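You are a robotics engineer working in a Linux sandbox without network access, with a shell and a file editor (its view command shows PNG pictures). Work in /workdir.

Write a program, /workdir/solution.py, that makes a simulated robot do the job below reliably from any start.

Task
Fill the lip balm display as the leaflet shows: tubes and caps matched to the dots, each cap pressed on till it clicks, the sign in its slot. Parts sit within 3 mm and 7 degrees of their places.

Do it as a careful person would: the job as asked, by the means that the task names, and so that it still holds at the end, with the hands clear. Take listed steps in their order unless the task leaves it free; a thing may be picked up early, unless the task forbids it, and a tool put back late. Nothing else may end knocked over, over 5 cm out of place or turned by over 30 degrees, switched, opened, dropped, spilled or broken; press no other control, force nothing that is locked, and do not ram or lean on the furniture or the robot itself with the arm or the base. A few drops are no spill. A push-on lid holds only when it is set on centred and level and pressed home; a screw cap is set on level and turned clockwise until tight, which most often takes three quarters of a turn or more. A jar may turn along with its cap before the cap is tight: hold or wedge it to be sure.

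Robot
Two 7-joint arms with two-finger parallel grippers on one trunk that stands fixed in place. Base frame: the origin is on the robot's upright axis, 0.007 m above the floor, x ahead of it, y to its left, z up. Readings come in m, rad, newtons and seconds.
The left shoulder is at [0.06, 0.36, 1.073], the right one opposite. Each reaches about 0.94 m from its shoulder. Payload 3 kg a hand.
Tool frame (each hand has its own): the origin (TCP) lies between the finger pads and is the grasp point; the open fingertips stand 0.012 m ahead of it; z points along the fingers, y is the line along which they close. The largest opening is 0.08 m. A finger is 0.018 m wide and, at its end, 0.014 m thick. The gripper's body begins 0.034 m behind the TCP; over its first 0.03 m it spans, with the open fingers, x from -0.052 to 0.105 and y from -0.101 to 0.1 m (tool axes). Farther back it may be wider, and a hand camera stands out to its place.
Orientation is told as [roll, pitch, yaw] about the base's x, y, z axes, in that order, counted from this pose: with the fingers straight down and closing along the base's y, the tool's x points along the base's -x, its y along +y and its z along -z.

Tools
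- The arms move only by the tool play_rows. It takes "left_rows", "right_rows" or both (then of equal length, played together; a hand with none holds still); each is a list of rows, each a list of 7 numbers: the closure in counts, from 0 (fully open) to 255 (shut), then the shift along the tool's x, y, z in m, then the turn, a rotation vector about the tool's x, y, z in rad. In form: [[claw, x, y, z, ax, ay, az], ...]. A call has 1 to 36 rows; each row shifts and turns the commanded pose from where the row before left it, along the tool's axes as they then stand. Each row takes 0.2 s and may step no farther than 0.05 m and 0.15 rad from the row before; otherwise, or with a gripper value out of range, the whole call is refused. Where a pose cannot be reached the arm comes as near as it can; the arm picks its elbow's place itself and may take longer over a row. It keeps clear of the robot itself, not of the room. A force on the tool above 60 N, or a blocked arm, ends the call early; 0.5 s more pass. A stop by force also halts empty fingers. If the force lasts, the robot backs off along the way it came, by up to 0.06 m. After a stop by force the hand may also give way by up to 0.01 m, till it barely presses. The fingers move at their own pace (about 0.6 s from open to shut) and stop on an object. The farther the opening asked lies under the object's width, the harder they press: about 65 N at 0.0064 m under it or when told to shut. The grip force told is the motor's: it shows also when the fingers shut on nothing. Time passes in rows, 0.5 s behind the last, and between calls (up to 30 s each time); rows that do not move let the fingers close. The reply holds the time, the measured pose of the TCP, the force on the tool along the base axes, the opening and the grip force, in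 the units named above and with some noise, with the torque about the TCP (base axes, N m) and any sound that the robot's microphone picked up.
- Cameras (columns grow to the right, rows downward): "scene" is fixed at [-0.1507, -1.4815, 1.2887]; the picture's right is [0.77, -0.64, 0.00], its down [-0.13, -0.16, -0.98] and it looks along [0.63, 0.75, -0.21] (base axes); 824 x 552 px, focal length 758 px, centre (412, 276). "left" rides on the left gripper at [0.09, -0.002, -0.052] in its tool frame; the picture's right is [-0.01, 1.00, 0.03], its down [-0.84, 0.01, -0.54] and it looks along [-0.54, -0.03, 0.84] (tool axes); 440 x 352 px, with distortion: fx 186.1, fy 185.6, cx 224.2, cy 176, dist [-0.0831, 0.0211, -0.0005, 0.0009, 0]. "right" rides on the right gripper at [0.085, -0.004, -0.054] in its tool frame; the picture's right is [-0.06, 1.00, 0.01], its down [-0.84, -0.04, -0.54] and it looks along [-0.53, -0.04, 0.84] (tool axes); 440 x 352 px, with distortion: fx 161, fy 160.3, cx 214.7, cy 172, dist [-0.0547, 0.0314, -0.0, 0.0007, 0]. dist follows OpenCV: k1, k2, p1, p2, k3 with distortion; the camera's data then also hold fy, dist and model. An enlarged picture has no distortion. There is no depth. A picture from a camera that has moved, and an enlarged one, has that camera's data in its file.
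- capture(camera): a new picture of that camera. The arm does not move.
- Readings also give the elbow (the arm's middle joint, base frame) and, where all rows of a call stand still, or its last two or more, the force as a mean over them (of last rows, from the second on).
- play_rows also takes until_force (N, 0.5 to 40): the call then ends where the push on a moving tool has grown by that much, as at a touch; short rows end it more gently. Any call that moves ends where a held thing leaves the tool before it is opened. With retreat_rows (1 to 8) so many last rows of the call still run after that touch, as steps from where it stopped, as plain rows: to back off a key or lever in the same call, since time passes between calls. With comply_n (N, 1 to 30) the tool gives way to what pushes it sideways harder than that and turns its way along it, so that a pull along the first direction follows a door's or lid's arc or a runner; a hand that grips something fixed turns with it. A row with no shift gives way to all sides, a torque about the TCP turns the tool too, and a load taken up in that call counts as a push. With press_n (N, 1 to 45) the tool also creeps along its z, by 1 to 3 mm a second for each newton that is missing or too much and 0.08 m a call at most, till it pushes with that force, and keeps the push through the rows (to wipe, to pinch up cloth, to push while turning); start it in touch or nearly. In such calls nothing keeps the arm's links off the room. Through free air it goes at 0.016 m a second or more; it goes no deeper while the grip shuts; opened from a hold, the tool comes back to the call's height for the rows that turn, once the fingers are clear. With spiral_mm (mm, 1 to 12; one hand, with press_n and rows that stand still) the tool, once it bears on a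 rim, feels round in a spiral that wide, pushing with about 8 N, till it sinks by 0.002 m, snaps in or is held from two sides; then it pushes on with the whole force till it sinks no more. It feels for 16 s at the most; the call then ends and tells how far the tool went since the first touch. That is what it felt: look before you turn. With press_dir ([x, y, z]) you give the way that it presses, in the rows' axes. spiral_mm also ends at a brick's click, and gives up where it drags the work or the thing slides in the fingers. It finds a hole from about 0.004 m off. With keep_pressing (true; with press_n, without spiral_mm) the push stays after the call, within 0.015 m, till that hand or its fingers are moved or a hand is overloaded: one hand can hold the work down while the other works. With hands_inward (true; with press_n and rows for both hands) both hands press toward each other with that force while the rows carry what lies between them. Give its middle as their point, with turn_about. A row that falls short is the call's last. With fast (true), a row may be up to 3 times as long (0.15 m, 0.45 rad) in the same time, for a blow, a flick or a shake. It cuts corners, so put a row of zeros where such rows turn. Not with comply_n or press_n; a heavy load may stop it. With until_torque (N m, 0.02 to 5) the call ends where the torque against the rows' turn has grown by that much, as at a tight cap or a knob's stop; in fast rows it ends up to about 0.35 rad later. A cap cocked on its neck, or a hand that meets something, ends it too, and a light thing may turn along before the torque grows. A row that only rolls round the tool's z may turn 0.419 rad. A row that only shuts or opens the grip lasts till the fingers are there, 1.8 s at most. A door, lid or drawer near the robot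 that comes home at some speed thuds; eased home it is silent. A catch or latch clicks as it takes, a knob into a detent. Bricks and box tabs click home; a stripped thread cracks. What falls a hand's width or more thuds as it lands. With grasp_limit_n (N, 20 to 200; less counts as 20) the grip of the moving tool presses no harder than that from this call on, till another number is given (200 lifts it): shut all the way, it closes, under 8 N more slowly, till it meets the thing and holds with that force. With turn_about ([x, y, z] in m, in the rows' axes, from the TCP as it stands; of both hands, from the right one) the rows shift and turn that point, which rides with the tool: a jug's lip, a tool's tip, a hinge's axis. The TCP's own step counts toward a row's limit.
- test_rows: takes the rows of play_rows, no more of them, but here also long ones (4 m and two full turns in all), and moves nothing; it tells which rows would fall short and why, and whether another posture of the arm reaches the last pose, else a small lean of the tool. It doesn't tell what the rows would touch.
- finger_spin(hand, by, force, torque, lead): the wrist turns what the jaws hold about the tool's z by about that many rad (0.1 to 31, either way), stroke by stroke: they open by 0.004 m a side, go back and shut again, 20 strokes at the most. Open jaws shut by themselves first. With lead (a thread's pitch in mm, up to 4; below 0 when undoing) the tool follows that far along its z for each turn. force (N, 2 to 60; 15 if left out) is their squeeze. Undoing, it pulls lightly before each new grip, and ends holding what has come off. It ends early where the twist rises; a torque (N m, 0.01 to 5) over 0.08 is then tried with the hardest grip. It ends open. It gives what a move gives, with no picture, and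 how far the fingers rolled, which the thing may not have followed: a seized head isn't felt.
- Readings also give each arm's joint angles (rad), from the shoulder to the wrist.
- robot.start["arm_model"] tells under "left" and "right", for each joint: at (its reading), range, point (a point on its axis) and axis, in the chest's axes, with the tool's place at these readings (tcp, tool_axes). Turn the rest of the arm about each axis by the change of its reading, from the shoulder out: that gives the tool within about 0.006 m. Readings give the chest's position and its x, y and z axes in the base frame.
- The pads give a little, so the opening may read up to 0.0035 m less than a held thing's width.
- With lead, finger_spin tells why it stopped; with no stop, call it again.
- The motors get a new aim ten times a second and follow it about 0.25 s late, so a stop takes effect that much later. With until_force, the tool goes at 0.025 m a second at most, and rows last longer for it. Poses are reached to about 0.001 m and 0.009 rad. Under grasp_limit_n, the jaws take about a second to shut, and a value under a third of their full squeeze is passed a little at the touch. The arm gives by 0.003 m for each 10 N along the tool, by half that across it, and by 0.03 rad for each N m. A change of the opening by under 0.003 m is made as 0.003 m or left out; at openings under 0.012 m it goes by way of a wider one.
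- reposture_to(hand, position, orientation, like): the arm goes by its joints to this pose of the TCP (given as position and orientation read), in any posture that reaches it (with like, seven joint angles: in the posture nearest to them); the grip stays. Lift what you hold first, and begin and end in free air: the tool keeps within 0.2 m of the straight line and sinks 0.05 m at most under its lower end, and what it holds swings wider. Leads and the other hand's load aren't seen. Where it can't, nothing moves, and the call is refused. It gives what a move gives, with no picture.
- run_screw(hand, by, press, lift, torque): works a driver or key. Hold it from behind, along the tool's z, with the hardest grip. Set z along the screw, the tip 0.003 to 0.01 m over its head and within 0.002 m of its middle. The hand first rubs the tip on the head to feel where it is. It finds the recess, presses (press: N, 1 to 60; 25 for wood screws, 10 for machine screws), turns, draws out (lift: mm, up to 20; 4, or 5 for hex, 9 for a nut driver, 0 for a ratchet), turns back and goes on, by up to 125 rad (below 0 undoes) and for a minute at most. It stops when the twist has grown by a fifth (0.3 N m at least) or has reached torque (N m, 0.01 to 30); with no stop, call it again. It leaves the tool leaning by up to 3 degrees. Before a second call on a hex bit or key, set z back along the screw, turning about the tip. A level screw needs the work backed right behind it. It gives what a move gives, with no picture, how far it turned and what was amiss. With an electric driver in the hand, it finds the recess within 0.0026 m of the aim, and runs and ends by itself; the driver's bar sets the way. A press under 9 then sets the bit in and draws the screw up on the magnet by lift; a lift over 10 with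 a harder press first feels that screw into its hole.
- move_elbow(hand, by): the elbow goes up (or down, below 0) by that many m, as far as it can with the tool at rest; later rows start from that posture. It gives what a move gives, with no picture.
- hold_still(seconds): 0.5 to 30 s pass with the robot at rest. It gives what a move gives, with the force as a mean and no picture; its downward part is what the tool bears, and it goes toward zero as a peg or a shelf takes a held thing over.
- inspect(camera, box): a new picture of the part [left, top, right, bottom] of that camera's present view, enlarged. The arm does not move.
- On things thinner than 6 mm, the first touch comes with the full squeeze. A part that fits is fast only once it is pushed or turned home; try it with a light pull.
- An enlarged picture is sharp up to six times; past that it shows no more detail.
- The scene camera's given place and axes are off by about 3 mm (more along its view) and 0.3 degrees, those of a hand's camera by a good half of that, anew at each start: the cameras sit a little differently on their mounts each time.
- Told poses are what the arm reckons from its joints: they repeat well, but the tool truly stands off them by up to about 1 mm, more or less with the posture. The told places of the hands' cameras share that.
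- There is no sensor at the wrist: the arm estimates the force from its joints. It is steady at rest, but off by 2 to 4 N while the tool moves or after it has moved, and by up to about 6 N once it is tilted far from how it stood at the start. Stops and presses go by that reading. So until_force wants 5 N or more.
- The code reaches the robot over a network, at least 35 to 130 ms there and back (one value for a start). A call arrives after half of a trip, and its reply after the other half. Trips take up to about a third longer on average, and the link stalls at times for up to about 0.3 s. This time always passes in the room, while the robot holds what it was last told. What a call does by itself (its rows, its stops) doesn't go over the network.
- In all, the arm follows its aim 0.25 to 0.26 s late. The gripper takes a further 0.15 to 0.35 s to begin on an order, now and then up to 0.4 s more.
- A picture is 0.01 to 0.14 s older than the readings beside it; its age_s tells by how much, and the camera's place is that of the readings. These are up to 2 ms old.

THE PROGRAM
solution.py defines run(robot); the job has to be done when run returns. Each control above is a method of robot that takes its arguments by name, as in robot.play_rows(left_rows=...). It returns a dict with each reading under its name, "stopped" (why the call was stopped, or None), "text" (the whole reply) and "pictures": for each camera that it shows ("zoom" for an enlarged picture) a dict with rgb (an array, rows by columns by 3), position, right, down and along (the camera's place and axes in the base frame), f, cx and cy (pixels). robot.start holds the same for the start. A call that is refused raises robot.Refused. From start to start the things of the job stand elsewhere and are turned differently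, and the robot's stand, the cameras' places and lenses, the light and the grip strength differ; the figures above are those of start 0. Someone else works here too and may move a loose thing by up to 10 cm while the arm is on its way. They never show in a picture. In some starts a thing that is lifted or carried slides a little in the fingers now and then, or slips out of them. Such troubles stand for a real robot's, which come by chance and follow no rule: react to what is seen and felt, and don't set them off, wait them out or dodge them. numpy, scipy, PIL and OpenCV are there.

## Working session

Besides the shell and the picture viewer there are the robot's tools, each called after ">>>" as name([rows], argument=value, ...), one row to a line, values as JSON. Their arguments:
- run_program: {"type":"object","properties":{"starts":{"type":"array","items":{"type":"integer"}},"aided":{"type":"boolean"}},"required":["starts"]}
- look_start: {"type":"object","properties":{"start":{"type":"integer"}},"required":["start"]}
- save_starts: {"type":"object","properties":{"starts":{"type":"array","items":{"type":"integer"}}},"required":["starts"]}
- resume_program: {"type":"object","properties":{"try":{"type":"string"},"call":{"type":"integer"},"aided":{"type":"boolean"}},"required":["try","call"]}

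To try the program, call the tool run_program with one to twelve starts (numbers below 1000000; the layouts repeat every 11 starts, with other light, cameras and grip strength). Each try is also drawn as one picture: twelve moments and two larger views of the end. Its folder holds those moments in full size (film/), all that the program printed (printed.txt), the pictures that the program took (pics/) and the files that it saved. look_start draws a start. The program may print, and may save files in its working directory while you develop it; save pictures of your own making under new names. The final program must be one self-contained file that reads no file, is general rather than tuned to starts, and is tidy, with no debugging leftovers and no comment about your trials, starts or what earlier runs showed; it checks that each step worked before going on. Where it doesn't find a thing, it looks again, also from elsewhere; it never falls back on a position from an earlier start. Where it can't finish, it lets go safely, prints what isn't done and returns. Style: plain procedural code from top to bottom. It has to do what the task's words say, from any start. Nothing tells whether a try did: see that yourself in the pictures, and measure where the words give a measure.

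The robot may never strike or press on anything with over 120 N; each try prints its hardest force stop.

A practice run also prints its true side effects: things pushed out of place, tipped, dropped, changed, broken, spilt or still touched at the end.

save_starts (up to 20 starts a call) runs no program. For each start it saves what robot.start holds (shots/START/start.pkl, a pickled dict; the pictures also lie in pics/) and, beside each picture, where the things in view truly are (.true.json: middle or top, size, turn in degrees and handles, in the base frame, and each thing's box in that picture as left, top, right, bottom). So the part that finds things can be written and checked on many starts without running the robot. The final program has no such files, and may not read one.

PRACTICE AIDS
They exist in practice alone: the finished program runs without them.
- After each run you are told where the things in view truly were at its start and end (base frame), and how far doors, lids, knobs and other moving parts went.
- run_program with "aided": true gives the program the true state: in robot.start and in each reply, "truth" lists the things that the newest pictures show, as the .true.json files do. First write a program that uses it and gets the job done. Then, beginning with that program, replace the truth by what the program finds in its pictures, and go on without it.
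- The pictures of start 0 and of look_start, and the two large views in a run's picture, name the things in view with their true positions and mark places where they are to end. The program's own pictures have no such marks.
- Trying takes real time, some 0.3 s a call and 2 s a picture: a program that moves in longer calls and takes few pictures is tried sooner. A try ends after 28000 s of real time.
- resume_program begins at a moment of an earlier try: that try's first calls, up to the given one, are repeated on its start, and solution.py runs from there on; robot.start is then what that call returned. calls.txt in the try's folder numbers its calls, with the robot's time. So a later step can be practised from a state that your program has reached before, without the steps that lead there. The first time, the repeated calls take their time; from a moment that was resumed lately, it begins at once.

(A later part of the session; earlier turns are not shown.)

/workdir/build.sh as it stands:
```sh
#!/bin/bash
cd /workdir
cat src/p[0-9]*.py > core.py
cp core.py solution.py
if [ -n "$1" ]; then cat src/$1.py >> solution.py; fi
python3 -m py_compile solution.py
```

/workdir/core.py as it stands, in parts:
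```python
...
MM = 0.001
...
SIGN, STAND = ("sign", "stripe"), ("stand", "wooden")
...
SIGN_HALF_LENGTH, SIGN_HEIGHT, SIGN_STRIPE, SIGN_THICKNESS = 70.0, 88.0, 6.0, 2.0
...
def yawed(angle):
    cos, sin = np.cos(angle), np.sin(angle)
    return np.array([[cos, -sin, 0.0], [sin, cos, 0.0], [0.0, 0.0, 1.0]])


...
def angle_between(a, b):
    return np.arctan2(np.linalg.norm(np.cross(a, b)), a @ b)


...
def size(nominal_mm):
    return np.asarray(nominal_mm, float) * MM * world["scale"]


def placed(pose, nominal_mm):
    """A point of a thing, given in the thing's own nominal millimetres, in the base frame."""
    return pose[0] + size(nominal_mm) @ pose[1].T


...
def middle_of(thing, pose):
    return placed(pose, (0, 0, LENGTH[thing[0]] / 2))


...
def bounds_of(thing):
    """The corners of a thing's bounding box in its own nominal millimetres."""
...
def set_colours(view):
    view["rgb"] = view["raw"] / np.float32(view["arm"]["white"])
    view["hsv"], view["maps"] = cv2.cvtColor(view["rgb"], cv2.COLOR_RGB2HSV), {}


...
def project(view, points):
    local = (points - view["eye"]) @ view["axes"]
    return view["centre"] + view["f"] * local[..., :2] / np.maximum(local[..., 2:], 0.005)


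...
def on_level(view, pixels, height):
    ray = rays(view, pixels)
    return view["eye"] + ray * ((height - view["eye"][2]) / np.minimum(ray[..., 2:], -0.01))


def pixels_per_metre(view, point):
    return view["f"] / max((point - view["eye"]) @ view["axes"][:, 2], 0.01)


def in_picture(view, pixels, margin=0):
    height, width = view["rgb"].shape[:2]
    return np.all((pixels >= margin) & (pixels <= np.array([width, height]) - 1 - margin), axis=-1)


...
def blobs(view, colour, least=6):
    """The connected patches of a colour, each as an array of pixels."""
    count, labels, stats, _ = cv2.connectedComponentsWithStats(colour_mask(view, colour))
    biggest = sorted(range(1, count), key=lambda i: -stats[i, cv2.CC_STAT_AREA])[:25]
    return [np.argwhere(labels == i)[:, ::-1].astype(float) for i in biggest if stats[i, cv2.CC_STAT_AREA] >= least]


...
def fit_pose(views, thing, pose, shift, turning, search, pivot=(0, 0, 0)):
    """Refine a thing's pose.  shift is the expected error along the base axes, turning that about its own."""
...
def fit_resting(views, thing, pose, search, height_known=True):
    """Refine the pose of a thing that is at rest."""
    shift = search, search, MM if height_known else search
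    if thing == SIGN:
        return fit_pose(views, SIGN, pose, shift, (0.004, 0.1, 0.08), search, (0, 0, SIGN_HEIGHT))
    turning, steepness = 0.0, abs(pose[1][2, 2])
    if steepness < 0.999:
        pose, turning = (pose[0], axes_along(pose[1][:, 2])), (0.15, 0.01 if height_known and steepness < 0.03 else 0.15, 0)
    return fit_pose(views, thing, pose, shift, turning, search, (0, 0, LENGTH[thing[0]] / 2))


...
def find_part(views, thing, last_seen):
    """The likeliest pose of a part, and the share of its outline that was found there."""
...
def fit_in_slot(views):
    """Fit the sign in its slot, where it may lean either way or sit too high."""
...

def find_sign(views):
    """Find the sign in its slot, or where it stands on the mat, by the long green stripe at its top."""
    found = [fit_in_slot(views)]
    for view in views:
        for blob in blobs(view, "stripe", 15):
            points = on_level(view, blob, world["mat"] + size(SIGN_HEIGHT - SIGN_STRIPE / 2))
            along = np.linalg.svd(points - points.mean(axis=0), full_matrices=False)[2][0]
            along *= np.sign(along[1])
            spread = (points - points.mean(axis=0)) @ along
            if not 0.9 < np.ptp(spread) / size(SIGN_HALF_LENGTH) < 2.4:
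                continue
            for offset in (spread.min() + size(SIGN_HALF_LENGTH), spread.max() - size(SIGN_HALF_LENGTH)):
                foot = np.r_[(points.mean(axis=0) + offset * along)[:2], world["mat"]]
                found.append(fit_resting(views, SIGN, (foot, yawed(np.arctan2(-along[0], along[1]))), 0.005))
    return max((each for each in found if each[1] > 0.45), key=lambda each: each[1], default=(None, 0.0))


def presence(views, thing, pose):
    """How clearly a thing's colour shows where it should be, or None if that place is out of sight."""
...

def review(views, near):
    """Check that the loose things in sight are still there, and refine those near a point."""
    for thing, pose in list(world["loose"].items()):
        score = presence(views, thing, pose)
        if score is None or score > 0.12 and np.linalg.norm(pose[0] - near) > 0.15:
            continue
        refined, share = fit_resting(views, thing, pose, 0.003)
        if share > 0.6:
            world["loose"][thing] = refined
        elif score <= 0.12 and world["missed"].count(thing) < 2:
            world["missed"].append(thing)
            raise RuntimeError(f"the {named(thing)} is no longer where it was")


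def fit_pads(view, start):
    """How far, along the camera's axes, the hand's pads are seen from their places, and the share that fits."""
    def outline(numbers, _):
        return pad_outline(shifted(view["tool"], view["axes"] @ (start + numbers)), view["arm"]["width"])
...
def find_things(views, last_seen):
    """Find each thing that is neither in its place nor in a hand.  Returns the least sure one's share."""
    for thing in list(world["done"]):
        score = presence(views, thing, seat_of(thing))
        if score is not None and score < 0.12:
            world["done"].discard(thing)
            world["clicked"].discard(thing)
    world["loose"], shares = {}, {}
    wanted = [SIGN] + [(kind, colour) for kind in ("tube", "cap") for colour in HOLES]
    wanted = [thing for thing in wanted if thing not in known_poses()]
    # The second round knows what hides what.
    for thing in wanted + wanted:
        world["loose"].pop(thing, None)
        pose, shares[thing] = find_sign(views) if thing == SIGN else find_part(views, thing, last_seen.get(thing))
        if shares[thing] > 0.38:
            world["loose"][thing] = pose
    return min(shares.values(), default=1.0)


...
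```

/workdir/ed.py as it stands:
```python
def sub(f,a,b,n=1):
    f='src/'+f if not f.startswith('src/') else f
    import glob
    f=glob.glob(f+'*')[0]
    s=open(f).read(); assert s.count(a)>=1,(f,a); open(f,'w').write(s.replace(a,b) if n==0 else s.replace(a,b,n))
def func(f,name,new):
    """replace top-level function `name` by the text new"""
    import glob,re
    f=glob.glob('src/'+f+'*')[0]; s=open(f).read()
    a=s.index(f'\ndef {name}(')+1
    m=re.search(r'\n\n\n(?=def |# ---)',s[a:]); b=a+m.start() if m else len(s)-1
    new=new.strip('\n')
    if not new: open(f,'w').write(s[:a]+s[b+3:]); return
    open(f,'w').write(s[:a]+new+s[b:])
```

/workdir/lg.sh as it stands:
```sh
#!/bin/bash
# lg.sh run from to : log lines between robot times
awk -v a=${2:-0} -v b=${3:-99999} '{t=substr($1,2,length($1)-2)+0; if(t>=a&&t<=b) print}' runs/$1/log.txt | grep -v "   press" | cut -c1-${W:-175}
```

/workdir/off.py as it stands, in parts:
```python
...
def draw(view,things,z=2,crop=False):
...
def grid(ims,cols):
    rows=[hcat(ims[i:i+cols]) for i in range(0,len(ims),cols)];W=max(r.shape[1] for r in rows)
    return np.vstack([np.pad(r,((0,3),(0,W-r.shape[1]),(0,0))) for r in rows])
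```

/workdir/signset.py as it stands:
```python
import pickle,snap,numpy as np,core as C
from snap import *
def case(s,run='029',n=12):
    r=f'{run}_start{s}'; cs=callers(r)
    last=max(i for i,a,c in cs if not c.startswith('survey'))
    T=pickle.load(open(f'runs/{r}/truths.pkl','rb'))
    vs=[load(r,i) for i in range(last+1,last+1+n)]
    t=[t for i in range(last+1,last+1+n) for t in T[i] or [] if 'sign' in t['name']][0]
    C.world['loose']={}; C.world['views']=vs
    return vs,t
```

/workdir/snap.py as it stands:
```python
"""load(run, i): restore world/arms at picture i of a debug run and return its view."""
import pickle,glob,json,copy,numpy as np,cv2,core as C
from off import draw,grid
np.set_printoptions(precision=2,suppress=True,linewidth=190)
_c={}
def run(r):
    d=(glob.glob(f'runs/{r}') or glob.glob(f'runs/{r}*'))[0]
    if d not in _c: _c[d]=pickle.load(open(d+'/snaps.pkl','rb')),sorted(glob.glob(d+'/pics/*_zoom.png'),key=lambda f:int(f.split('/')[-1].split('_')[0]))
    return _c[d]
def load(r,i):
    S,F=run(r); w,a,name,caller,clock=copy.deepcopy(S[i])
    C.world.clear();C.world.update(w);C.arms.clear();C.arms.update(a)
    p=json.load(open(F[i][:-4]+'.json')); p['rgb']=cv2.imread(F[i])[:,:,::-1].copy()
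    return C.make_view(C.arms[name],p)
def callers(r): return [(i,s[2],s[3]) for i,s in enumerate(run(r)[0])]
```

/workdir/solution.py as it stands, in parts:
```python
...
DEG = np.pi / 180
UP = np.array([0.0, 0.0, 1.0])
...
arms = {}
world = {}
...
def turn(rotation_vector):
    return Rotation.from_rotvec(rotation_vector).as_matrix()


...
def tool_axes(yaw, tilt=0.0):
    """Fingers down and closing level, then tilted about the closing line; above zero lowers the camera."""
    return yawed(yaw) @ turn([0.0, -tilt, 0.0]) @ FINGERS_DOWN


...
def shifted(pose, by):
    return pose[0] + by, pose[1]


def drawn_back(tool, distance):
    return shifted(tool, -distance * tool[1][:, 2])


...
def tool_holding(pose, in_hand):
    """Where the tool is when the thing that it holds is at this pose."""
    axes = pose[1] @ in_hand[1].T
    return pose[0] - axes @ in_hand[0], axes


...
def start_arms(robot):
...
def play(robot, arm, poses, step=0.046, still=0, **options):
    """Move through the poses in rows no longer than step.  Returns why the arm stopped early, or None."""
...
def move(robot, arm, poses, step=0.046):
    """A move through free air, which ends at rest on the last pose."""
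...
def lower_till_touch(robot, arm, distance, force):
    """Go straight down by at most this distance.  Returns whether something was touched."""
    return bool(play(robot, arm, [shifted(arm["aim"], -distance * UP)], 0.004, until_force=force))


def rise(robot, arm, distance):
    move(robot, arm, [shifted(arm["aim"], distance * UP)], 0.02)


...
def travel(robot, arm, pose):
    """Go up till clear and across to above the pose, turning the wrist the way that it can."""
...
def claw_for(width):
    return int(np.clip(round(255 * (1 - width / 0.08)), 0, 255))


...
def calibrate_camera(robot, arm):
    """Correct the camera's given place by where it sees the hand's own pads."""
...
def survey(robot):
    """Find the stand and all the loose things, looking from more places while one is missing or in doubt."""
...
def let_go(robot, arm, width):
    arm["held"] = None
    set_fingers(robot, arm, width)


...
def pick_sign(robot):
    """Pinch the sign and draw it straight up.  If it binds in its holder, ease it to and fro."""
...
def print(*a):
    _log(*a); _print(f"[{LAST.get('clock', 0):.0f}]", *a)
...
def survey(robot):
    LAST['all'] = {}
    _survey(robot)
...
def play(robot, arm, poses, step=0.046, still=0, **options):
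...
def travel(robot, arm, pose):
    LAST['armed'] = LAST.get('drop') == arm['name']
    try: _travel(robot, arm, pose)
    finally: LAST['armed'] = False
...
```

```bash
cd /workdir && W=330 ./lg.sh 033_start49 693 999; cut -c1-260 runs/033_start49/moves.txt
```

```text
[694] 90 -0.3 -30 ['ok', 'ok', 'ok']
[694] 90 -0.3 0 [' row 2, 3, 4 (row 2: joint 4, 5 at its end (1 is at the shoulder); short', ' row 2 (row 2: joint 5 at its end (1 is at the shoulder); short by 0.032', ' row 2, 3 (row 2: joint 5 at its end (1 is at the shoulder); short by 0.']
[694] 90 -0.3 20 [' row 2, 3, 4 (row 2: joint 2, 5 at its end (1 is at the shoulder); short', ' row 2, 3, 4 (row 2: joint 5, 7 at its end (1 is at the shoulder); short', ' row 2, 3, 4 (row 2: joint 2, 5 at its end (1 is at the shoulder); short']
[694] 90 -0.3 40 [' row 2, 3, 4 (row 2: joint 2, 5 at its end (1 is at the shoulder); short', ' row 2, 3, 4 (row 2: joint 2, 5 at its end (1 is at the shoulder); short', ' row 2, 3, 4 (row 2: joint 2, 5 at its end (1 is at the shoulder); short']
[694] 90 -0.2 -30 ['ok', 'ok', 'ok']
[694] 90 -0.2 0 [" row 3, 4 (row 3: the arm would meet the robot's body; short by 0.037 m ", 'ok', 'ok']
[694] 90 -0.2 20 [' row 2, 3, 4 (row 2: joint 5 at its end (1 is at the shoulder); short by', ' row 2, 3, 4 (row 2: joint 5 at its end (1 is at the shoulder); short by', ' row 2, 3, 4 (row 2: joint 5 at its end (1 is at the shoulder); short by']
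[694] 90 -0.2 40 [' row 2, 3, 4 (row 2: joint 2, 5 at its end (1 is at the shoulder); short', ' row 2, 3, 4 (row 2: joint 5, 7 at its end (1 is at the shoulder); short', ' row 2, 3, 4 (row 2: joint 5, 7 at its end (1 is at the shoulder); short']
[694] 90 -0.1 -30 ['ok', 'ok', 'ok']
[694] 90 -0.1 0 [" row 3, 4 (row 3: the arm would meet the robot's body; short by 0.037 m ", 'ok', 'ok']
[694] 90 -0.1 20 [" row 3 (row 3: the arm would meet the robot's body; short by 0.028 m and", 'ok', 'ok']
[694] 90 -0.1 40 [' row 2, 3, 4 (row 2: joint 2, 5 at its end (1 is at the shoulder); short', ' row 2, 3, 4 (row 2: joint 5 at its end (1 is at the shoulder); short by', ' row 2, 3, 4 (row 2: joint 2, 5 at its end (1 is at the shoulder); short']
[694] 90 0.0 -30 ['ok', 'ok', 'ok']
[694] 90 0.0 0 [" row 3, 4 (row 3: the arm would meet the robot's body; short by 0.038 m ", 'ok', 'ok']
[694] 90 0.0 20 [" row 3 (row 3: the arm would meet the robot's body; short by 0.028 m and", 'ok', 'ok']
[694] 90 0.0 40 [' row 2, 3, 4 (row 2: joint 5 at its end (1 is at the shoulder); short by', ' row 2, 3, 4 (row 2: joint 5 at its end (1 is at the shoulder); short by', ' row 2, 3, 4 (row 2: joint 5 at its end (1 is at the shoulder); short by']
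[694] 90 0.1 -30 ['ok', 'ok', 'ok']
[694] 90 0.1 0 [" row 3, 4 (row 3: the arm would meet the robot's body; short by 0.038 m ", 'ok', 'ok']
[694] 90 0.1 20 [" row 3 (row 3: the arm would meet the robot's body; short by 0.028 m and", 'ok', 'ok']
[694] 90 0.1 40 ['ok', 'ok', ' row 2, 3 (row 2: joint 5 at its end (1 is at the shoulder); short by 0.']
[694] real 36 cpu 0 pictures 0
[679.0] travel>travel>move r at=[ 782.5 -292.7  914. ] miss=[ 0.5  -1.7  -0.95] [-0.2  0.  -0.2] F=[ 1.2  2.1 -0.9] T=[-0.16  0.15 -0.09] w=40.0 g=0.1 q=[ 0.09  0.72  0.01  1.42 -0.01  1.    0.1 ] ["right joints allow a turn about the tool's z of: [2.269, -4.0
[680.2] travel>travel>move r at=[ 782.2 -290.9  914.8] miss=[ 0.2   0.1  -0.15] [-0.2 -0.1 -0.2] F=[ 0.5  2.4 -1.7] T=[-0.29  0.02 -0.05] w=40.0 g=0.0 q=[ 0.09  0.71  0.01  1.42 -0.01  1.    0.11] ["right joints allow a turn about the tool's z of: [2.269, -4.0
[682.9] _run>go>move r at=[ 781.8 -290.9  771.5] miss=[-0.2  0.1 -0.5] [-0.2  0.  -0.2] F=[ 1.7  2.5 -1.4] T=[-0.27  0.31 -0.05] w=40.0 g=0.1 q=[ 0.09  0.95  0.01  1.4  -0.01  0.79  0.11] ["right joints allow a turn about the tool's z of: [2.269, -4.189]"]
[684.3] _run>go>lower_till_touch r at=[ 782.3 -290.9  764.8] miss=[ 0.3  0.1 12.8] [-0.1  0.  -0.2] F=[ 0.8  2.3 -0.1] T=[-0.34  0.12 -0.03] w=40.0 g=0.0 q=[ 0.09  0.97  0.01  1.39 -0.01  0.79  0.11] ["right joints allow a turn about the tool's z of: [2.269, -
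[685.7] run>_run>go r at=[ 782.4 -290.9  764.6] miss=[ 0.1  0.  -0.2] [-0.1 -0.1 -0.2] F=[-3.9  1.9  8.7] T=[-0.28  0.18  0.  ] w=39.8 g=0.1 q=[ 0.09  0.97  0.01  1.38 -0.01  0.79  0.1 ] ["right joints allow a turn about the tool's z of: [2.269, -4.189]"]
[688.8] run>_run>go r at=[ 734.9 -261.8  764.6] miss=[ 2.6 -0.9 -0.2] [-0.1 -0.5 -0.4] F=[ 6.6 -1.2  8.3] T=[-0.06  0.26 -0.11] w=39.8 g=0.1 q=[ 0.14  0.84  0.01  1.64 -0.02  0.65  0.16] ["right joints allow a turn about the tool's z of: [2.269, -4.363]"]
[691.5] run>_run>go r at=[ 704.1 -232.2  764.6] miss=[ 1.8 -1.3 -0.2] [ 0.  -0.2 -0.1] F=[ 5.2 -1.7  7.7] T=[-0.09  0.25 -0.01] w=40.0 g=0.6 q=[ 0.32  0.79 -0.13  1.75  0.16  0.61  0.85] ["right joints allow a turn about the tool's z of: [1.571, -5.061]"]
[693.0] go>rise>move r at=[ 702.4 -230.4  789.4] miss=[ 0.1  0.5 -5.4] [ 0.  -0.2 -0.1] F=[ 1.2  2.6 -0.7] T=[-0.11  0.15 -0.15] w=40.0 g=0.1 q=[ 0.33  0.73 -0.14  1.77  0.15  0.64  0.86] ["right joints allow a turn about the tool's z of: [1.571, -5.061]"]
[694.3] go>rise>move r at=[ 701.8 -230.6  795.2] miss=[-0.5  0.3  0.4] [ 0.  -0.2 -0.1] F=[ 1.3  2.3 -1.3] T=[-0.13  0.18 -0.17] w=40.0 g=0.0 q=[ 0.33  0.72 -0.14  1.78  0.15  0.65  0.86] ["right joints allow a turn about the tool's z of: [1.571, -5.061]"]
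```

```bash
cd /workdir
cat > body.py <<'E'
def _run(robot):
    world.update(mat=0.75, scale=1.0, stand=None, surveyed=False, far=0.0, clicks=0,
                 loose={}, done=set(), clicked=set(), relayed=[], missed=[], bumps=[])
    start_arms(robot)
    for arm in arms.values(): calibrate_camera(robot, arm)
    survey(robot)
    pick_sign(robot)
    arm = next(a for a in arms.values() if a['held'])
    tool = tool_holding((np.array([0.675, -0.12, world['mat'] + 0.004]), turn([0, -25 * DEG, 0])), arm['in_hand'])
    travel(robot, arm, tool); move(robot, arm, [tool], 0.02)
    let_go(robot, arm, 0.06); move(robot, arm, [drawn_back(tool, 0.06)], 0.01)
    def where():
        t = [t for t in robot.capture(camera=arm['name'])['truth'] if 'sign' in t['name']][0]
        return np.array(t['centre']), t['yaw']
    travel(robot, arm, (np.array([0.63, -0.12, 0.8]), tool_axes(0)))
    c, yaw = where(); way = 1; out = []
    for press, tilt, step, edge in ((5, 0, 0.006, 0), (12, 0, 0.006, 0), (7, 0, 0.015, 0), (7, 30, 0.006, 0), (7, 12, 0.006, 0), (5, 0, 0.006, 1)):
        arm['claw'] = claw_for(0.04 * edge)
        tool = (c + (0, -way * 0.083 * edge, 0.022), tool_axes(90 * DEG * edge, tilt * DEG))
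        move(robot, arm, [shifted(tool, 0.02 * UP), tool], 0.02)
        lower_till_touch(robot, arm, 0.02, 6)
        down = (-UP @ arm['aim'][1]).tolist()
        play(robot, arm, [], still=3, press_n=press, press_dir=down)
        a = arm['at'][0]
        play(robot, arm, [shifted(arm['aim'], (0, way * 0.06, 0))], step, still=2, press_n=press, press_dir=down)
        b, f = arm['at'][0], arm['force']
        arm['aim'] = arm['at'][0], arm['aim'][1]
        rise(robot, arm, 0.03)
        c2, yaw2 = where()
        out.append(f"{(c2 - c)[1] / (b - a)[1]:.2f}/{abs(f[1]):.0f}N")
        c, way = c2, -way
    print(out, c)
E
./build.sh debug && cat body.py >> solution.py
```

```text
(no output)
```

>>> run_program(starts=[0,1,2,4,9,11], aided=true)

```text
start 0: the program crashed; ended at 31 s after 23 calls; force stops 0; side effects: none; picture: runs/034_start0/film.png
truly, at the start (base frame, m): lip balm display stand middle [0.767, -0.03, 0.771], turned -112.0 degrees; open lip balm tube middle [0.774, 0.243, 0.773], turned -137.0 degrees; open lip balm tube middle [0.762, 0.142, 0.773], turned -21.0 degrees; open lip balm tube middle [0.752, 0.208, 0.773], turned -92.0 degrees; open lip balm tube middle [0.822, 0.182, 0.773], turned -41.0 degrees; open lip balm tube middle [0.851, 0.199, 0.773], turned 37.0 degrees; open lip balm tube middle [0.821, 0.138, 0.773], turned 179.0 degrees; open lip balm tube middle [0.846, 0.289, 0.773], turned -151.0 degrees; header sign middle [0.831, -0.288, 0.785], turned 85.0 degrees; lip balm cap middle [0.778, -0.326, 0.752], turned -119.0 degrees; lip balm cap middle [0.763, -0.206, 0.752], turned -35.0 degrees; lip balm cap middle [0.713, -0.217, 0.752], turned 14.0 degrees; lip balm cap middle [0.74, -0.354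, 0.752], turned -17.0 degrees; lip balm cap middle [0.777, -0.243, 0.752], turned 148.0 degrees; lip balm cap middle [0.698, -0.308, 0.752], turned -150.0 degrees; lip balm cap middle [0.693, -0.27, 0.752], turned -51.0 degrees
truly, at the end (base frame, m): lip balm display stand middle [0.767, -0.03, 0.771], turned -112.0 degrees; open lip balm tube middle [0.774, 0.243, 0.773], turned -137.0 degrees; open lip balm tube middle [0.762, 0.142, 0.773], turned -21.0 degrees; open lip balm tube middle [0.752, 0.208, 0.773], turned -92.0 degrees; open lip balm tube middle [0.822, 0.182, 0.773], turned -41.0 degrees; open lip balm tube middle [0.851, 0.199, 0.773], turned 37.0 degrees; open lip balm tube middle [0.821, 0.138, 0.773], turned 179.0 degrees; open lip balm tube middle [0.846, 0.289, 0.773], turned -151.0 degrees; header sign middle [0.831, -0.288, 0.785], turned 85.0 degrees; lip balm cap middle [0.778, -0.326, 0.752], turned -119.0 degrees; lip balm cap middle [0.763, -0.206, 0.752], turned -35.0 degrees; lip balm cap middle [0.713, -0.217, 0.752], turned 14.0 degrees; lip balm cap middle [0.74, -0.354, 0.752], turned -17.0 degrees; lip balm cap middle [0.777, -0.243, 0.752], turned 148.0 degrees; lip balm cap middle [0.698, -0.308, 0.752], turned -150.0 degrees; lip balm cap middle [0.693, -0.27, 0.752], turned -51.0 degrees
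Traceback (most recent call last):
  File "solution.py", line 2186, in run
    try: _run(_Robot(robot))
         ~~~~^^^^^^^^^^^^^^^
  File "solution.py", line 2221, in _run
    pick_sign(robot)
    ~~~~~~~~~^^^^^^^
  File "solution.py", line 2102, in g
    r = f(*a, **k)
  File "solution.py", line 1810, in pick_sign
    approach(robot, arm, SIGN, grasp, SIGN_PICK_OPENING)
    ~~~~~~~~^^^^^^^^^^^^^^^^^^^^^^^^^^^^^^^^^^^^^^^^^^^^
  File "solution.py", line 1503, in approach
    review([look(robot, arm, np.r_[around, placed(pose, bounds_of(thing))])], pose[0])
    ~~~~~~^^^^^^^^^^^^^^^^^^^^^^^^^^^^^^^^^^^^^^^^^^^^^^^^^^^^^^^^^^^^^^^^^^^^^^^^^^^^
  File "solution.py", line 1097, in review
    raise RuntimeError(f"the {named(thing)} is no longer where it was")
RuntimeError: the red cap is no longer where it was

start 1: the program ran to its end; ended at 123 s after 79 calls; force stops 0; side effects: none; picture: runs/034_start1/film.png
truly, at the start (base frame, m): lip balm display stand middle [0.787, -0.039, 0.786], turned -98.0 degrees; open lip balm tube middle [0.794, 0.172, 0.789], turned 98.0 degrees; open lip balm tube middle [0.839, 0.158, 0.789], turned -33.0 degrees; open lip balm tube middle [0.757, 0.129, 0.789], turned 79.0 degrees; open lip balm tube middle [0.818, 0.133, 0.789], turned 124.0 degrees; open lip balm tube middle [0.829, 0.277, 0.789], turned -45.0 degrees; open lip balm tube middle [0.846, 0.187, 0.789], turned 54.0 degrees; open lip balm tube middle [0.782, 0.236, 0.789], turned -155.0 degrees; header sign middle [0.872, -0.28, 0.8], turned 86.0 degrees; lip balm cap middle [0.733, -0.292, 0.768], turned -12.0 degrees; lip balm cap middle [0.793, -0.263, 0.768], turned 147.0 degrees; lip balm cap middle [0.815, -0.284, 0.768],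 turned -39.0 degrees; lip balm cap middle [0.801, -0.331, 0.768], turned -44.0 degrees; lip balm cap middle [0.812, -0.215, 0.768], turned 47.0 degrees; lip balm cap middle [0.741, -0.205, 0.768], turned -52.0 degrees; lip balm cap middle [0.751, -0.338, 0.768], turned 105.0 degrees
truly, at the end (base frame, m): lip balm display stand middle [0.787, -0.039, 0.786], turned -98.0 degrees; open lip balm tube middle [0.794, 0.172, 0.789], turned 98.0 degrees; open lip balm tube middle [0.839, 0.158, 0.789], turned -33.0 degrees; open lip balm tube middle [0.757, 0.129, 0.789], turned 79.0 degrees; open lip balm tube middle [0.818, 0.132, 0.789], turned 124.0 degrees; open lip balm tube middle [0.829, 0.277, 0.789], turned -45.0 degrees; open lip balm tube middle [0.846, 0.187, 0.789], turned 54.0 degrees; open lip balm tube middle [0.782, 0.236, 0.789], turned -155.0 degrees; header sign middle [0.637, -0.119, 0.76], turned 90.0 degrees; lip balm cap middle [0.734, -0.292, 0.768], turned -12.0 degrees; lip balm cap middle [0.794, -0.263, 0.768], turned 147.0 degrees; lip balm cap middle [0.816, -0.285, 0.768], turned -39.0 degrees; lip balm cap middle [0.801, -0.331, 0.768], turned -44.0 degrees; lip balm cap middle [0.812, -0.215, 0.768], turned 47.0 degrees; lip balm cap middle [0.742, -0.205, 0.768], turned -52.0 degrees; lip balm cap middle [0.751, -0.338, 0.768], turned 105.0 degrees
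[123] ['0.94/2N', '1.00/5N', '0.85/4N', '0.97/5N', '0.96/5N', '0.87/4N'] [ 0.64 -0.12  0.76]

start 2: the program ran to its end; ended at 125 s after 80 calls; force stops 0; side effects: none; picture: runs/034_start2/film.png
truly, at the start (base frame, m): lip balm display stand middle [0.781, -0.065, 0.779], turned -86.0 degrees; open lip balm tube middle [0.83, 0.206, 0.781], turned 36.0 degrees; open lip balm tube middle [0.777, 0.201, 0.781], turned 22.0 degrees; open lip balm tube middle [0.752, 0.128, 0.781], turned -92.0 degrees; open lip balm tube middle [0.762, 0.245, 0.781], turned 90.0 degrees; open lip balm tube middle [0.836, 0.166, 0.781], turned -56.0 degrees; open lip balm tube middle [0.872, 0.232, 0.781], turned 47.0 degrees; open lip balm tube middle [0.841, 0.095, 0.781], turned 68.0 degrees; header sign middle [0.871, -0.317, 0.793], turned 85.0 degrees; lip balm cap middle [0.804, -0.244, 0.759], turned -143.0 degrees; lip balm cap middle [0.784, -0.379, 0.759], turned 60.0 degrees; lip balm cap middle [0.734, -0.29, 0.759], turned 77.0 degrees; lip balm cap middle [0.79, -0.289, 0.759], turned 2.0 degrees; lip balm cap middle [0.762, -0.337, 0.759], turned 62.0 degrees; lip balm cap middle [0.76, -0.252, 0.759], turned 116.0 degrees; lip balm cap middle [0.814, -0.33, 0.759], turned -159.0 degrees
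truly, at the end (base frame, m): lip balm display stand middle [0.781, -0.065, 0.779], turned -86.0 degrees; open lip balm tube middle [0.83, 0.206, 0.781], turned 36.0 degrees; open lip balm tube middle [0.777, 0.201, 0.781], turned 22.0 degrees; open lip balm tube middle [0.752, 0.128, 0.781], turned -92.0 degrees; open lip balm tube middle [0.762, 0.245, 0.781], turned 90.0 degrees; open lip balm tube middle [0.836, 0.167, 0.781], turned -56.0 degrees; open lip balm tube middle [0.872, 0.232, 0.781], turned 47.0 degrees; open lip balm tube middle [0.841, 0.095, 0.781], turned 68.0 degrees; header sign middle [0.627, -0.103, 0.75], turned 90.0 degrees; lip balm cap middle [0.804, -0.244, 0.759], turned -143.0 degrees; lip balm cap middle [0.784, -0.379, 0.759], turned 60.0 degrees; lip balm cap middle [0.734, -0.29, 0.759], turned 77.0 degrees; lip balm cap middle [0.79, -0.289, 0.759], turned 2.0 degrees; lip balm cap middle [0.762, -0.337, 0.759], turned 62.0 degrees; lip balm cap middle [0.76, -0.252, 0.759], turned 116.0 degrees; lip balm cap middle [0.814, -0.33, 0.759], turned -159.0 degrees
[124] ['0.53/2N', '0.14/4N', '0.79/4N', '0.30/2N', '0.33/0N', '0.94/2N'] [ 0.63 -0.1   0.75]

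start 4: the program ran to its end; ended at 128 s after 83 calls; force stops 0; side effects: none; picture: runs/034_start4/film.png
truly, at the start (base frame, m): lip balm display stand middle [0.789, -0.059, 0.768], turned -88.0 degrees; open lip balm tube middle [0.775, 0.138, 0.77], turned 13.0 degrees; open lip balm tube middle [0.836, 0.194, 0.77], turned -87.0 degrees; open lip balm tube middle [0.835, 0.128, 0.77], turned 104.0 degrees; open lip balm tube middle [0.791, 0.224, 0.77], turned 121.0 degrees; open lip balm tube middle [0.826, 0.099, 0.77], turned -141.0 degrees; open lip balm tube middle [0.846, 0.243, 0.77], turned 126.0 degrees; open lip balm tube middle [0.747, 0.11, 0.77], turned 33.0 degrees; header sign middle [0.851, -0.303, 0.781], turned 84.0 degrees; lip balm cap middle [0.784, -0.276, 0.75], turned 54.0 degrees; lip balm cap middle [0.774, -0.344, 0.75], turned -77.0 degrees; lip balm cap middle [0.73, -0.301, 0.75], turned -96.0 degrees; lip balm cap middle [0.737, -0.222, 0.75], turned -64.0 degrees; lip balm cap middle [0.724, -0.357, 0.75], turned 82.0 degrees; lip balm cap middle [0.783, -0.385, 0.75], turned 115.0 degrees; lip balm cap middle [0.807, -0.226, 0.75], turned 74.0 degrees
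truly, at the end (base frame, m): lip balm display stand middle [0.79, -0.06, 0.768], turned -87.0 degrees; open lip balm tube middle [0.775, 0.137, 0.77], turned 14.0 degrees; open lip balm tube middle [0.837, 0.194, 0.77], turned -87.0 degrees; open lip balm tube middle [0.836, 0.127, 0.77], turned 104.0 degrees; open lip balm tube middle [0.791, 0.223, 0.77], turned 121.0 degrees; open lip balm tube middle [0.826, 0.099, 0.77], turned -141.0 degrees; open lip balm tube middle [0.846, 0.242, 0.77], turned 126.0 degrees; open lip balm tube middle [0.748, 0.109, 0.77], turned 33.0 degrees; header sign middle [0.647, -0.167, 0.742], turned 89.0 degrees; lip balm cap middle [0.786, -0.277, 0.75], turned 55.0 degrees; lip balm cap middle [0.777, -0.345, 0.75], turned -77.0 degrees; lip balm cap middle [0.732, -0.302, 0.75], turned -96.0 degrees; lip balm cap middle [0.739, -0.223, 0.75], turned -63.0 degrees; lip balm cap middle [0.727, -0.358, 0.75], turned 82.0 degrees; lip balm cap middle [0.785, -0.386, 0.75], turned 115.0 degrees; lip balm cap middle [0.809, -0.226, 0.75], turned 74.0 degrees
[128] ['0.55/2N', '0.98/6N', '0.54/3N', '0.93/4N', '0.85/2N', '0.86/3N'] [ 0.65 -0.17  0.74]

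start 9: the program ran to its end; ended at 120 s after 78 calls; force stops 0; side effects: none; picture: runs/034_start9/film.png
truly, at the start (base frame, m): lip balm display stand middle [0.779, -0.052, 0.782], turned -107.0 degrees; open lip balm tube middle [0.823, 0.117, 0.785], turned 73.0 degrees; open lip balm tube middle [0.763, 0.122, 0.785], turned 154.0 degrees; open lip balm tube middle [0.835, 0.266, 0.785], turned 154.0 degrees; open lip balm tube middle [0.813, 0.24, 0.785], turned -121.0 degrees; open lip balm tube middle [0.767, 0.267, 0.785], turned 63.0 degrees; open lip balm tube middle [0.767, 0.196, 0.785], turned -86.0 degrees; open lip balm tube middle [0.839, 0.15, 0.785], turned -178.0 degrees; header sign middle [0.838, -0.284, 0.796], turned 80.0 degrees; lip balm cap middle [0.707, -0.257, 0.763], turned -56.0 degrees; lip balm cap middle [0.796, -0.34, 0.763], turned -27.0 degrees; lip balm cap middle [0.727, -0.3, 0.763], turned -110.0 degrees; lip balm cap middle [0.777, -0.196, 0.763], turned -134.0 degrees; lip balm cap middle [0.798, -0.259, 0.763], turned 153.0 degrees; lip balm cap middle [0.766, -0.301, 0.763], turned 96.0 degrees; lip balm cap middle [0.722, -0.204, 0.763], turned -75.0 degrees
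truly, at the end (base frame, m): lip balm display stand middle [0.78, -0.057, 0.782], turned -106.0 degrees; open lip balm tube middle [0.823, 0.113, 0.785], turned 73.0 degrees; open lip balm tube middle [0.764, 0.118, 0.785], turned 154.0 degrees; open lip balm tube middle [0.835, 0.262, 0.785], turned 155.0 degrees; open lip balm tube middle [0.813, 0.236, 0.785], turned -121.0 degrees; open lip balm tube middle [0.767, 0.262, 0.785], turned 63.0 degrees; open lip balm tube middle [0.767, 0.192, 0.785], turned -86.0 degrees; open lip balm tube middle [0.839, 0.145, 0.785], turned -178.0 degrees; header sign middle [0.641, -0.269, 0.755], turned 90.0 degrees; lip balm cap middle [0.709, -0.261, 0.763], turned -56.0 degrees; lip balm cap middle [0.798, -0.344, 0.763], turned -27.0 degrees; lip balm cap middle [0.729, -0.305, 0.763], turned -110.0 degrees; lip balm cap middle [0.779, -0.201, 0.763], turned -134.0 degrees; lip balm cap middle [0.8, -0.264, 0.763], turned 154.0 degrees; lip balm cap middle [0.768, -0.305, 0.763], turned 96.0 degrees; lip balm cap middle [0.724, -0.208, 0.763], turned -75.0 degrees
[120] ['-1.46/5N', '0.98/6N', '0.84/2N', '0.96/4N', '0.98/2N', '0.90/4N'] [ 0.64 -0.27  0.76]

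start 11: the program ran to its end; ended at 125 s after 78 calls; force stops 0; side effects: none; picture: runs/034_start11/film.png
truly, at the start (base frame, m): lip balm display stand middle [0.767, -0.03, 0.771], turned -112.0 degrees; open lip balm tube middle [0.774, 0.243, 0.773], turned -137.0 degrees; open lip balm tube middle [0.762, 0.142, 0.773], turned -21.0 degrees; open lip balm tube middle [0.752, 0.208, 0.773], turned -92.0 degrees; open lip balm tube middle [0.822, 0.182, 0.773], turned -41.0 degrees; open lip balm tube middle [0.851, 0.2, 0.773], turned 37.0 degrees; open lip balm tube middle [0.821, 0.139, 0.773], turned 179.0 degrees; open lip balm tube middle [0.846, 0.29, 0.773], turned -151.0 degrees; header sign middle [0.831, -0.288, 0.785], turned 85.0 degrees; lip balm cap middle [0.778, -0.325, 0.752], turned -119.0 degrees; lip balm cap middle [0.763, -0.206, 0.752], turned -35.0 degrees; lip balm cap middle [0.713, -0.217, 0.752], turned 14.0 degrees; lip balm cap middle [0.74, -0.354, 0.752], turned -17.0 degrees; lip balm cap middle [0.777, -0.242, 0.752], turned 148.0 degrees; lip balm cap middle [0.698, -0.308, 0.752], turned -150.0 degrees; lip balm cap middle [0.693, -0.27, 0.752], turned -51.0 degrees
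truly, at the end (base frame, m): lip balm display stand middle [0.767, -0.03, 0.771], turned -112.0 degrees; open lip balm tube middle [0.774, 0.243, 0.773], turned -137.0 degrees; open lip balm tube middle [0.762, 0.142, 0.773], turned -21.0 degrees; open lip balm tube middle [0.752, 0.208, 0.773], turned -92.0 degrees; open lip balm tube middle [0.822, 0.182, 0.773], turned -41.0 degrees; open lip balm tube middle [0.851, 0.2, 0.773], turned 37.0 degrees; open lip balm tube middle [0.821, 0.139, 0.773], turned 179.0 degrees; open lip balm tube middle [0.846, 0.29, 0.773], turned -151.0 degrees; header sign middle [0.631, -0.112, 0.743], turned 90.0 degrees; lip balm cap middle [0.778, -0.325, 0.752], turned -119.0 degrees; lip balm cap middle [0.763, -0.206, 0.752], turned -35.0 degrees; lip balm cap middle [0.713, -0.217, 0.752], turned 14.0 degrees; lip balm cap middle [0.74, -0.354, 0.752], turned -17.0 degrees; lip balm cap middle [0.777, -0.242, 0.752], turned 148.0 degrees; lip balm cap middle [0.698, -0.308, 0.752], turned -150.0 degrees; lip balm cap middle [0.693, -0.27, 0.752], turned -51.0 degrees
[125] ['0.96/3N', '1.00/7N', '1.00/4N', '1.00/3N', '1.00/5N', '0.91/4N'] [ 0.63 -0.11  0.74]
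```

```bash
cd /workdir; cat > t_a.py <<'E'
import snap,core as C,cv2,numpy as np
v=snap.load('034_start0',14)
for t,p in C.world['loose'].items():
    if t[0]=='cap': print(t,C.presence([v],t,p),round(C.pixels_per_metre(v,p[0])*0.016,1), C.project(v,p[0]),p[0]*1e3)
a=snap.draw(v,{t:p for t,p in C.world['loose'].items()})
cv2.imwrite('v/a.png',a)
E
python3 t_a.py; cat runs/034_start0/log.txt | cut -c1-300
```

```text
('cap', 'red') 0.0587069729100103 27.4 [309.78 103.26] [ 776.26 -324.8   742.7 ]
('cap', 'orange') 0.8070652381233547 19.6 [319.16 248.8 ] [ 761.08 -205.45  742.9 ]
('cap', 'yellow') 0.8391078140424646 20.6 [385.89 233.24] [ 711.81 -216.13  742.68]
('cap', 'green') 0.7934782816016156 31.2 [388.71  36.43] [ 738.81 -353.46  742.66]
('cap', 'blue') 0.8540534454843273 21.4 [303.15 215.01] [ 775.64 -241.92  742.56]
('cap', 'purple') None 27.2 [446.47 114.2 ] [ 697.06 -307.47  742.8 ]
('cap', 'pink') None 24.1 [435.16 169.7 ] [ 691.84 -269.38  742.36]
[2] calibrate_camera #0 left [1.55 0.47 0.78]
[5] calibrate_camera #1 right [-1.85  0.12  3.47]
[15] find_things #13 0.66 views=12
[15] find_clutter #13 0
[15] survey #13 mat=0.7426 k=0.9745 stand=[764.53 -29.33 743.41] -22.2 loose=15 lying=[] errors=[(('tube', 'green'), 3.1)]
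[15] plan_sign #13 cost=0.6 right p=[ 827.42 -312.07  815.76] spin=85 tilt=10 stretch=0.672 [-11.81   0.    76.73] slot=(np.float64(7.501001188430828e-09), 0.0)
[31] real 29 cpu 10 pictures 15
```

View /workdir/v/a.png

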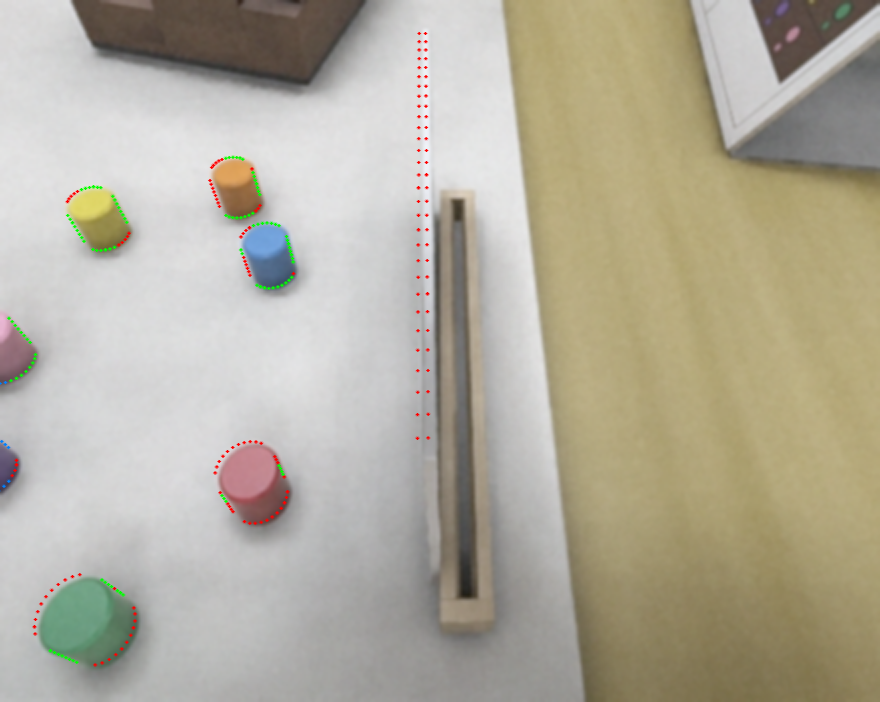

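```bash
cd /workdir && python3 - <<'E'
from ed import *
func('p5','review','''
def review(views, near):
    """Check that the loose things in sight are still there, and refine those near a point."""
    gone = []
    for thing, pose in list(world["loose"].items()):
        score = presence(views, thing, pose)
        if score is None or score > 0.12 and np.linalg.norm(pose[0] - near) > 0.15:
            continue
        refined, share = fit_resting(views, thing, pose, 0.003)
        if share > 0.6:
            world["loose"][thing] = refined
        elif score <= 0.12 and world["missed"].count(thing) < 2:
            gone.append(thing)
    if gone:
        world["missed"] += gone
        raise RuntimeError("no longer seen where it was: " + ", ".join(map(named, gone)))
''')
func('p5','find_sign','''
def sign_guesses(views, slants):
    """Poses that put the sign's stripe on a long green patch, with the sign at these slants and an edge on the mat."""
    guesses, half, level = [], size(SIGN_HALF_LENGTH), size(SIGN_HEIGHT - SIGN_STRIPE / 2)
    for view in views:
        for blob, slant in product(blobs(view, "stripe", 15), np.multiply(slants, DEG)):
            points = on_level(view, blob, world["mat"] + max(level * np.cos(slant), 2 * MM))
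            middle = points.mean(axis=0)
            along = np.linalg.svd(points - middle, full_matrices=False)[2][0]
            along *= np.sign(along[1])
            spread, axes = (points - middle) @ along, yawed(np.arctan2(-along[0], along[1])) @ turn([0, slant, 0])
            if 0.9 < np.ptp(spread) / half < 2.4:
                guesses += [(middle + offset * along - level * axes[:, 2], axes)
                            for offset in (spread.min() + half, spread.max() - half)]
    return guesses


def find_sign(views, last_seen):
    """Find the sign by its long green stripe: in its slot, standing on the mat, or else fallen over."""
    found = [fit_in_slot(views)] + [fit_resting(views, SIGN, guess, 0.005) for guess in sign_guesses(views, [0])]
    pose, share = max(found, key=lambda each: each[1])
    if share < 0.6:
        guesses = sign_guesses(views, np.outer((-1, 1), (0, 20, 35, 50, 65, 76, 84, 90, 98)).ravel())
        guesses.sort(key=lambda guess: -(presence(views, SIGN, guess) or 0))
        for guess in guesses[:16] + [last_seen] * bool(last_seen):
            free = fit_resting(views, SIGN, fit_resting(views, SIGN, guess, 0.012, False)[0], 0.005, False)
            pose, share = max((pose, share), free, key=lambda each: each[1])
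    return (pose, share) if share > 0.45 else (None, 0.0)
''')
sub('p5','''        return fit_pose(views, SIGN, pose, shift, (0.004, 0.1, 0.08), search, (0, 0, SIGN_HEIGHT))''',
'''        turning = (0.004 if height_known else 0.1), 0.1, 0.08
        return fit_pose(views, SIGN, pose, shift, turning, search, (0, 0, SIGN_HEIGHT))''')
sub('p5','''        pose, shares[thing] = find_sign(views) if thing == SIGN else find_part(views, thing, last_seen.get(thing))''',
'''        last = last_seen.get(thing)
        pose, shares[thing] = find_sign(views, last) if thing == SIGN else find_part(views, thing, last)''')
E
./build.sh; cat > t_flat.py <<'E'
import signset,snap,core as C,numpy as np,time,cv2,pickle,sys
ims=[]
def one(name,vs,t):
    t0=time.process_time(); pose,share=C.find_sign(vs,None); dt=time.process_time()-t0
    if pose is None: print(name,'NONE',t['centre'],t.get('tilt'),f'{dt:.1f}s'); return
    c=C.middle_of(C.SIGN,pose); z=C.placed(pose,C.bounds_of(C.SIGN))[:,2]
    print(name,f'{share:.2f} {dt:.1f}s err',(c-t['centre'])*1e3,'tilt',round(np.degrees(C.angle_between(pose[1][:,2],C.UP))),t.get('tilt'),'z',(np.array([z.min(),z.max()])-C.world['mat'])*1e3,(np.array(t.get('foot_top_z',[0,0]))-C.world['mat'])*1e3)
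for s,run in [(s,'029') for s in range(11)]+[(35,'027')]:
    for n in (12,18) if s==7 else (12,):
        try: vs,t=signset.case(s,run,n)
        except Exception as e: print(s,repr(e)); continue
        one(s,vs,t)
vs=[snap.load('032_start49',i) for i in range(2,14)]; snap.load('032_start49',19); C.world['loose']={}
for v in vs: v['arm']=C.arms[v['arm']['name']]; C.set_colours(v)
one(49,vs,{'centre':[0.782, -0.291, 0.752],'tilt':90,'foot_top_z': [0.751, 0.753]})
E
python3 t_flat.py
```

```text
0 0.88 3.4s err [-1.66  0.66  1.24] tilt 108 108 z [-0.11 30.24] [-1.18 29.82]
1 0.82 4.2s err [ 0.26 -1.45  0.22] tilt 85 85 z [10.61 20.43] [ 9.3 21.3]
2 1.00 3.2s err [16.71 -2.42  9.9 ] tilt 42 15 z [ 25.78 101.57] [  5.77 101.77]
3 0.91 4.3s err [-2.09 -0.11  2.45] tilt 112 112 z [ 1.37 33.67] [-0.93 31.07]
4 0.83 3.2s err [0.84 0.03 0.59] tilt 104 104 z [ 0.4  22.32] [-0.23 21.77]
5 0.85 5.0s err [-1.88 -0.55  0.84] tilt 74 74 z [ 0.12 37.7 ] [ 0.07 36.07]
6 0.83 5.1s err [-0.04 -0.2   0.1 ] tilt 85 85 z [12.1 22. ] [11.96 21.96]
7 NONE [0.635, -0.128, 0.743] 90 0.1s
7 0.84 5.0s err [-0.89  0.5   2.63] tilt 90 90 z [0.38 5.17] [-0.85  1.15]
8 0.87 3.4s err [-1.75  0.46  0.31] tilt 90 90 z [-0.26  2.23] [-0.32  1.68]
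9 0.80 3.4s err [-2.89 -1.16  2.03] tilt 65 66 z [-6.36 47.42] [-9.5 46.5]
10 0.91 4.5s err [-0.79 -0.6  -0.43] tilt 69 70 z [-1.26 32.5 ] [ 0.05 32.05]
35 1.00 4.5s err [-0.    0.83 -0.75] tilt 107 106 z [-1.39 26.81] [-0.54 26.46]
49 0.97 4.6s err [-0.68 -2.17  0.  ] tilt 90 90 z [0.94 3.17] [1.05 3.05]
```

```bash
cd /workdir && cat > t_a.py <<'E'
import signset,snap,core as C,numpy as np,cv2
vs,t=signset.case(2); print(t)
pose,share=C.find_sign(vs,None)
ims=[snap.draw(v,{C.SIGN:pose},z=2) for v in vs if C.in_picture(v,C.project(v,C.placed(pose,C.bounds_of(C.SIGN)))).any()]
print(len(ims))
cv2.imwrite('v/a.png',cv2.resize(snap.grid(ims,3),None,fx=0.7,fy=0.7,interpolation=cv2.INTER_AREA))
E
python3 t_a.py
```

```text
{'name': 'header sign', 'centre': [0.864, -0.27, 0.804], 'size': [0.139, 0.002, 0.087], 'yaw': 86.0, 'tilt': 15, 'foot_top_z': [0.756, 0.852]}
6
```

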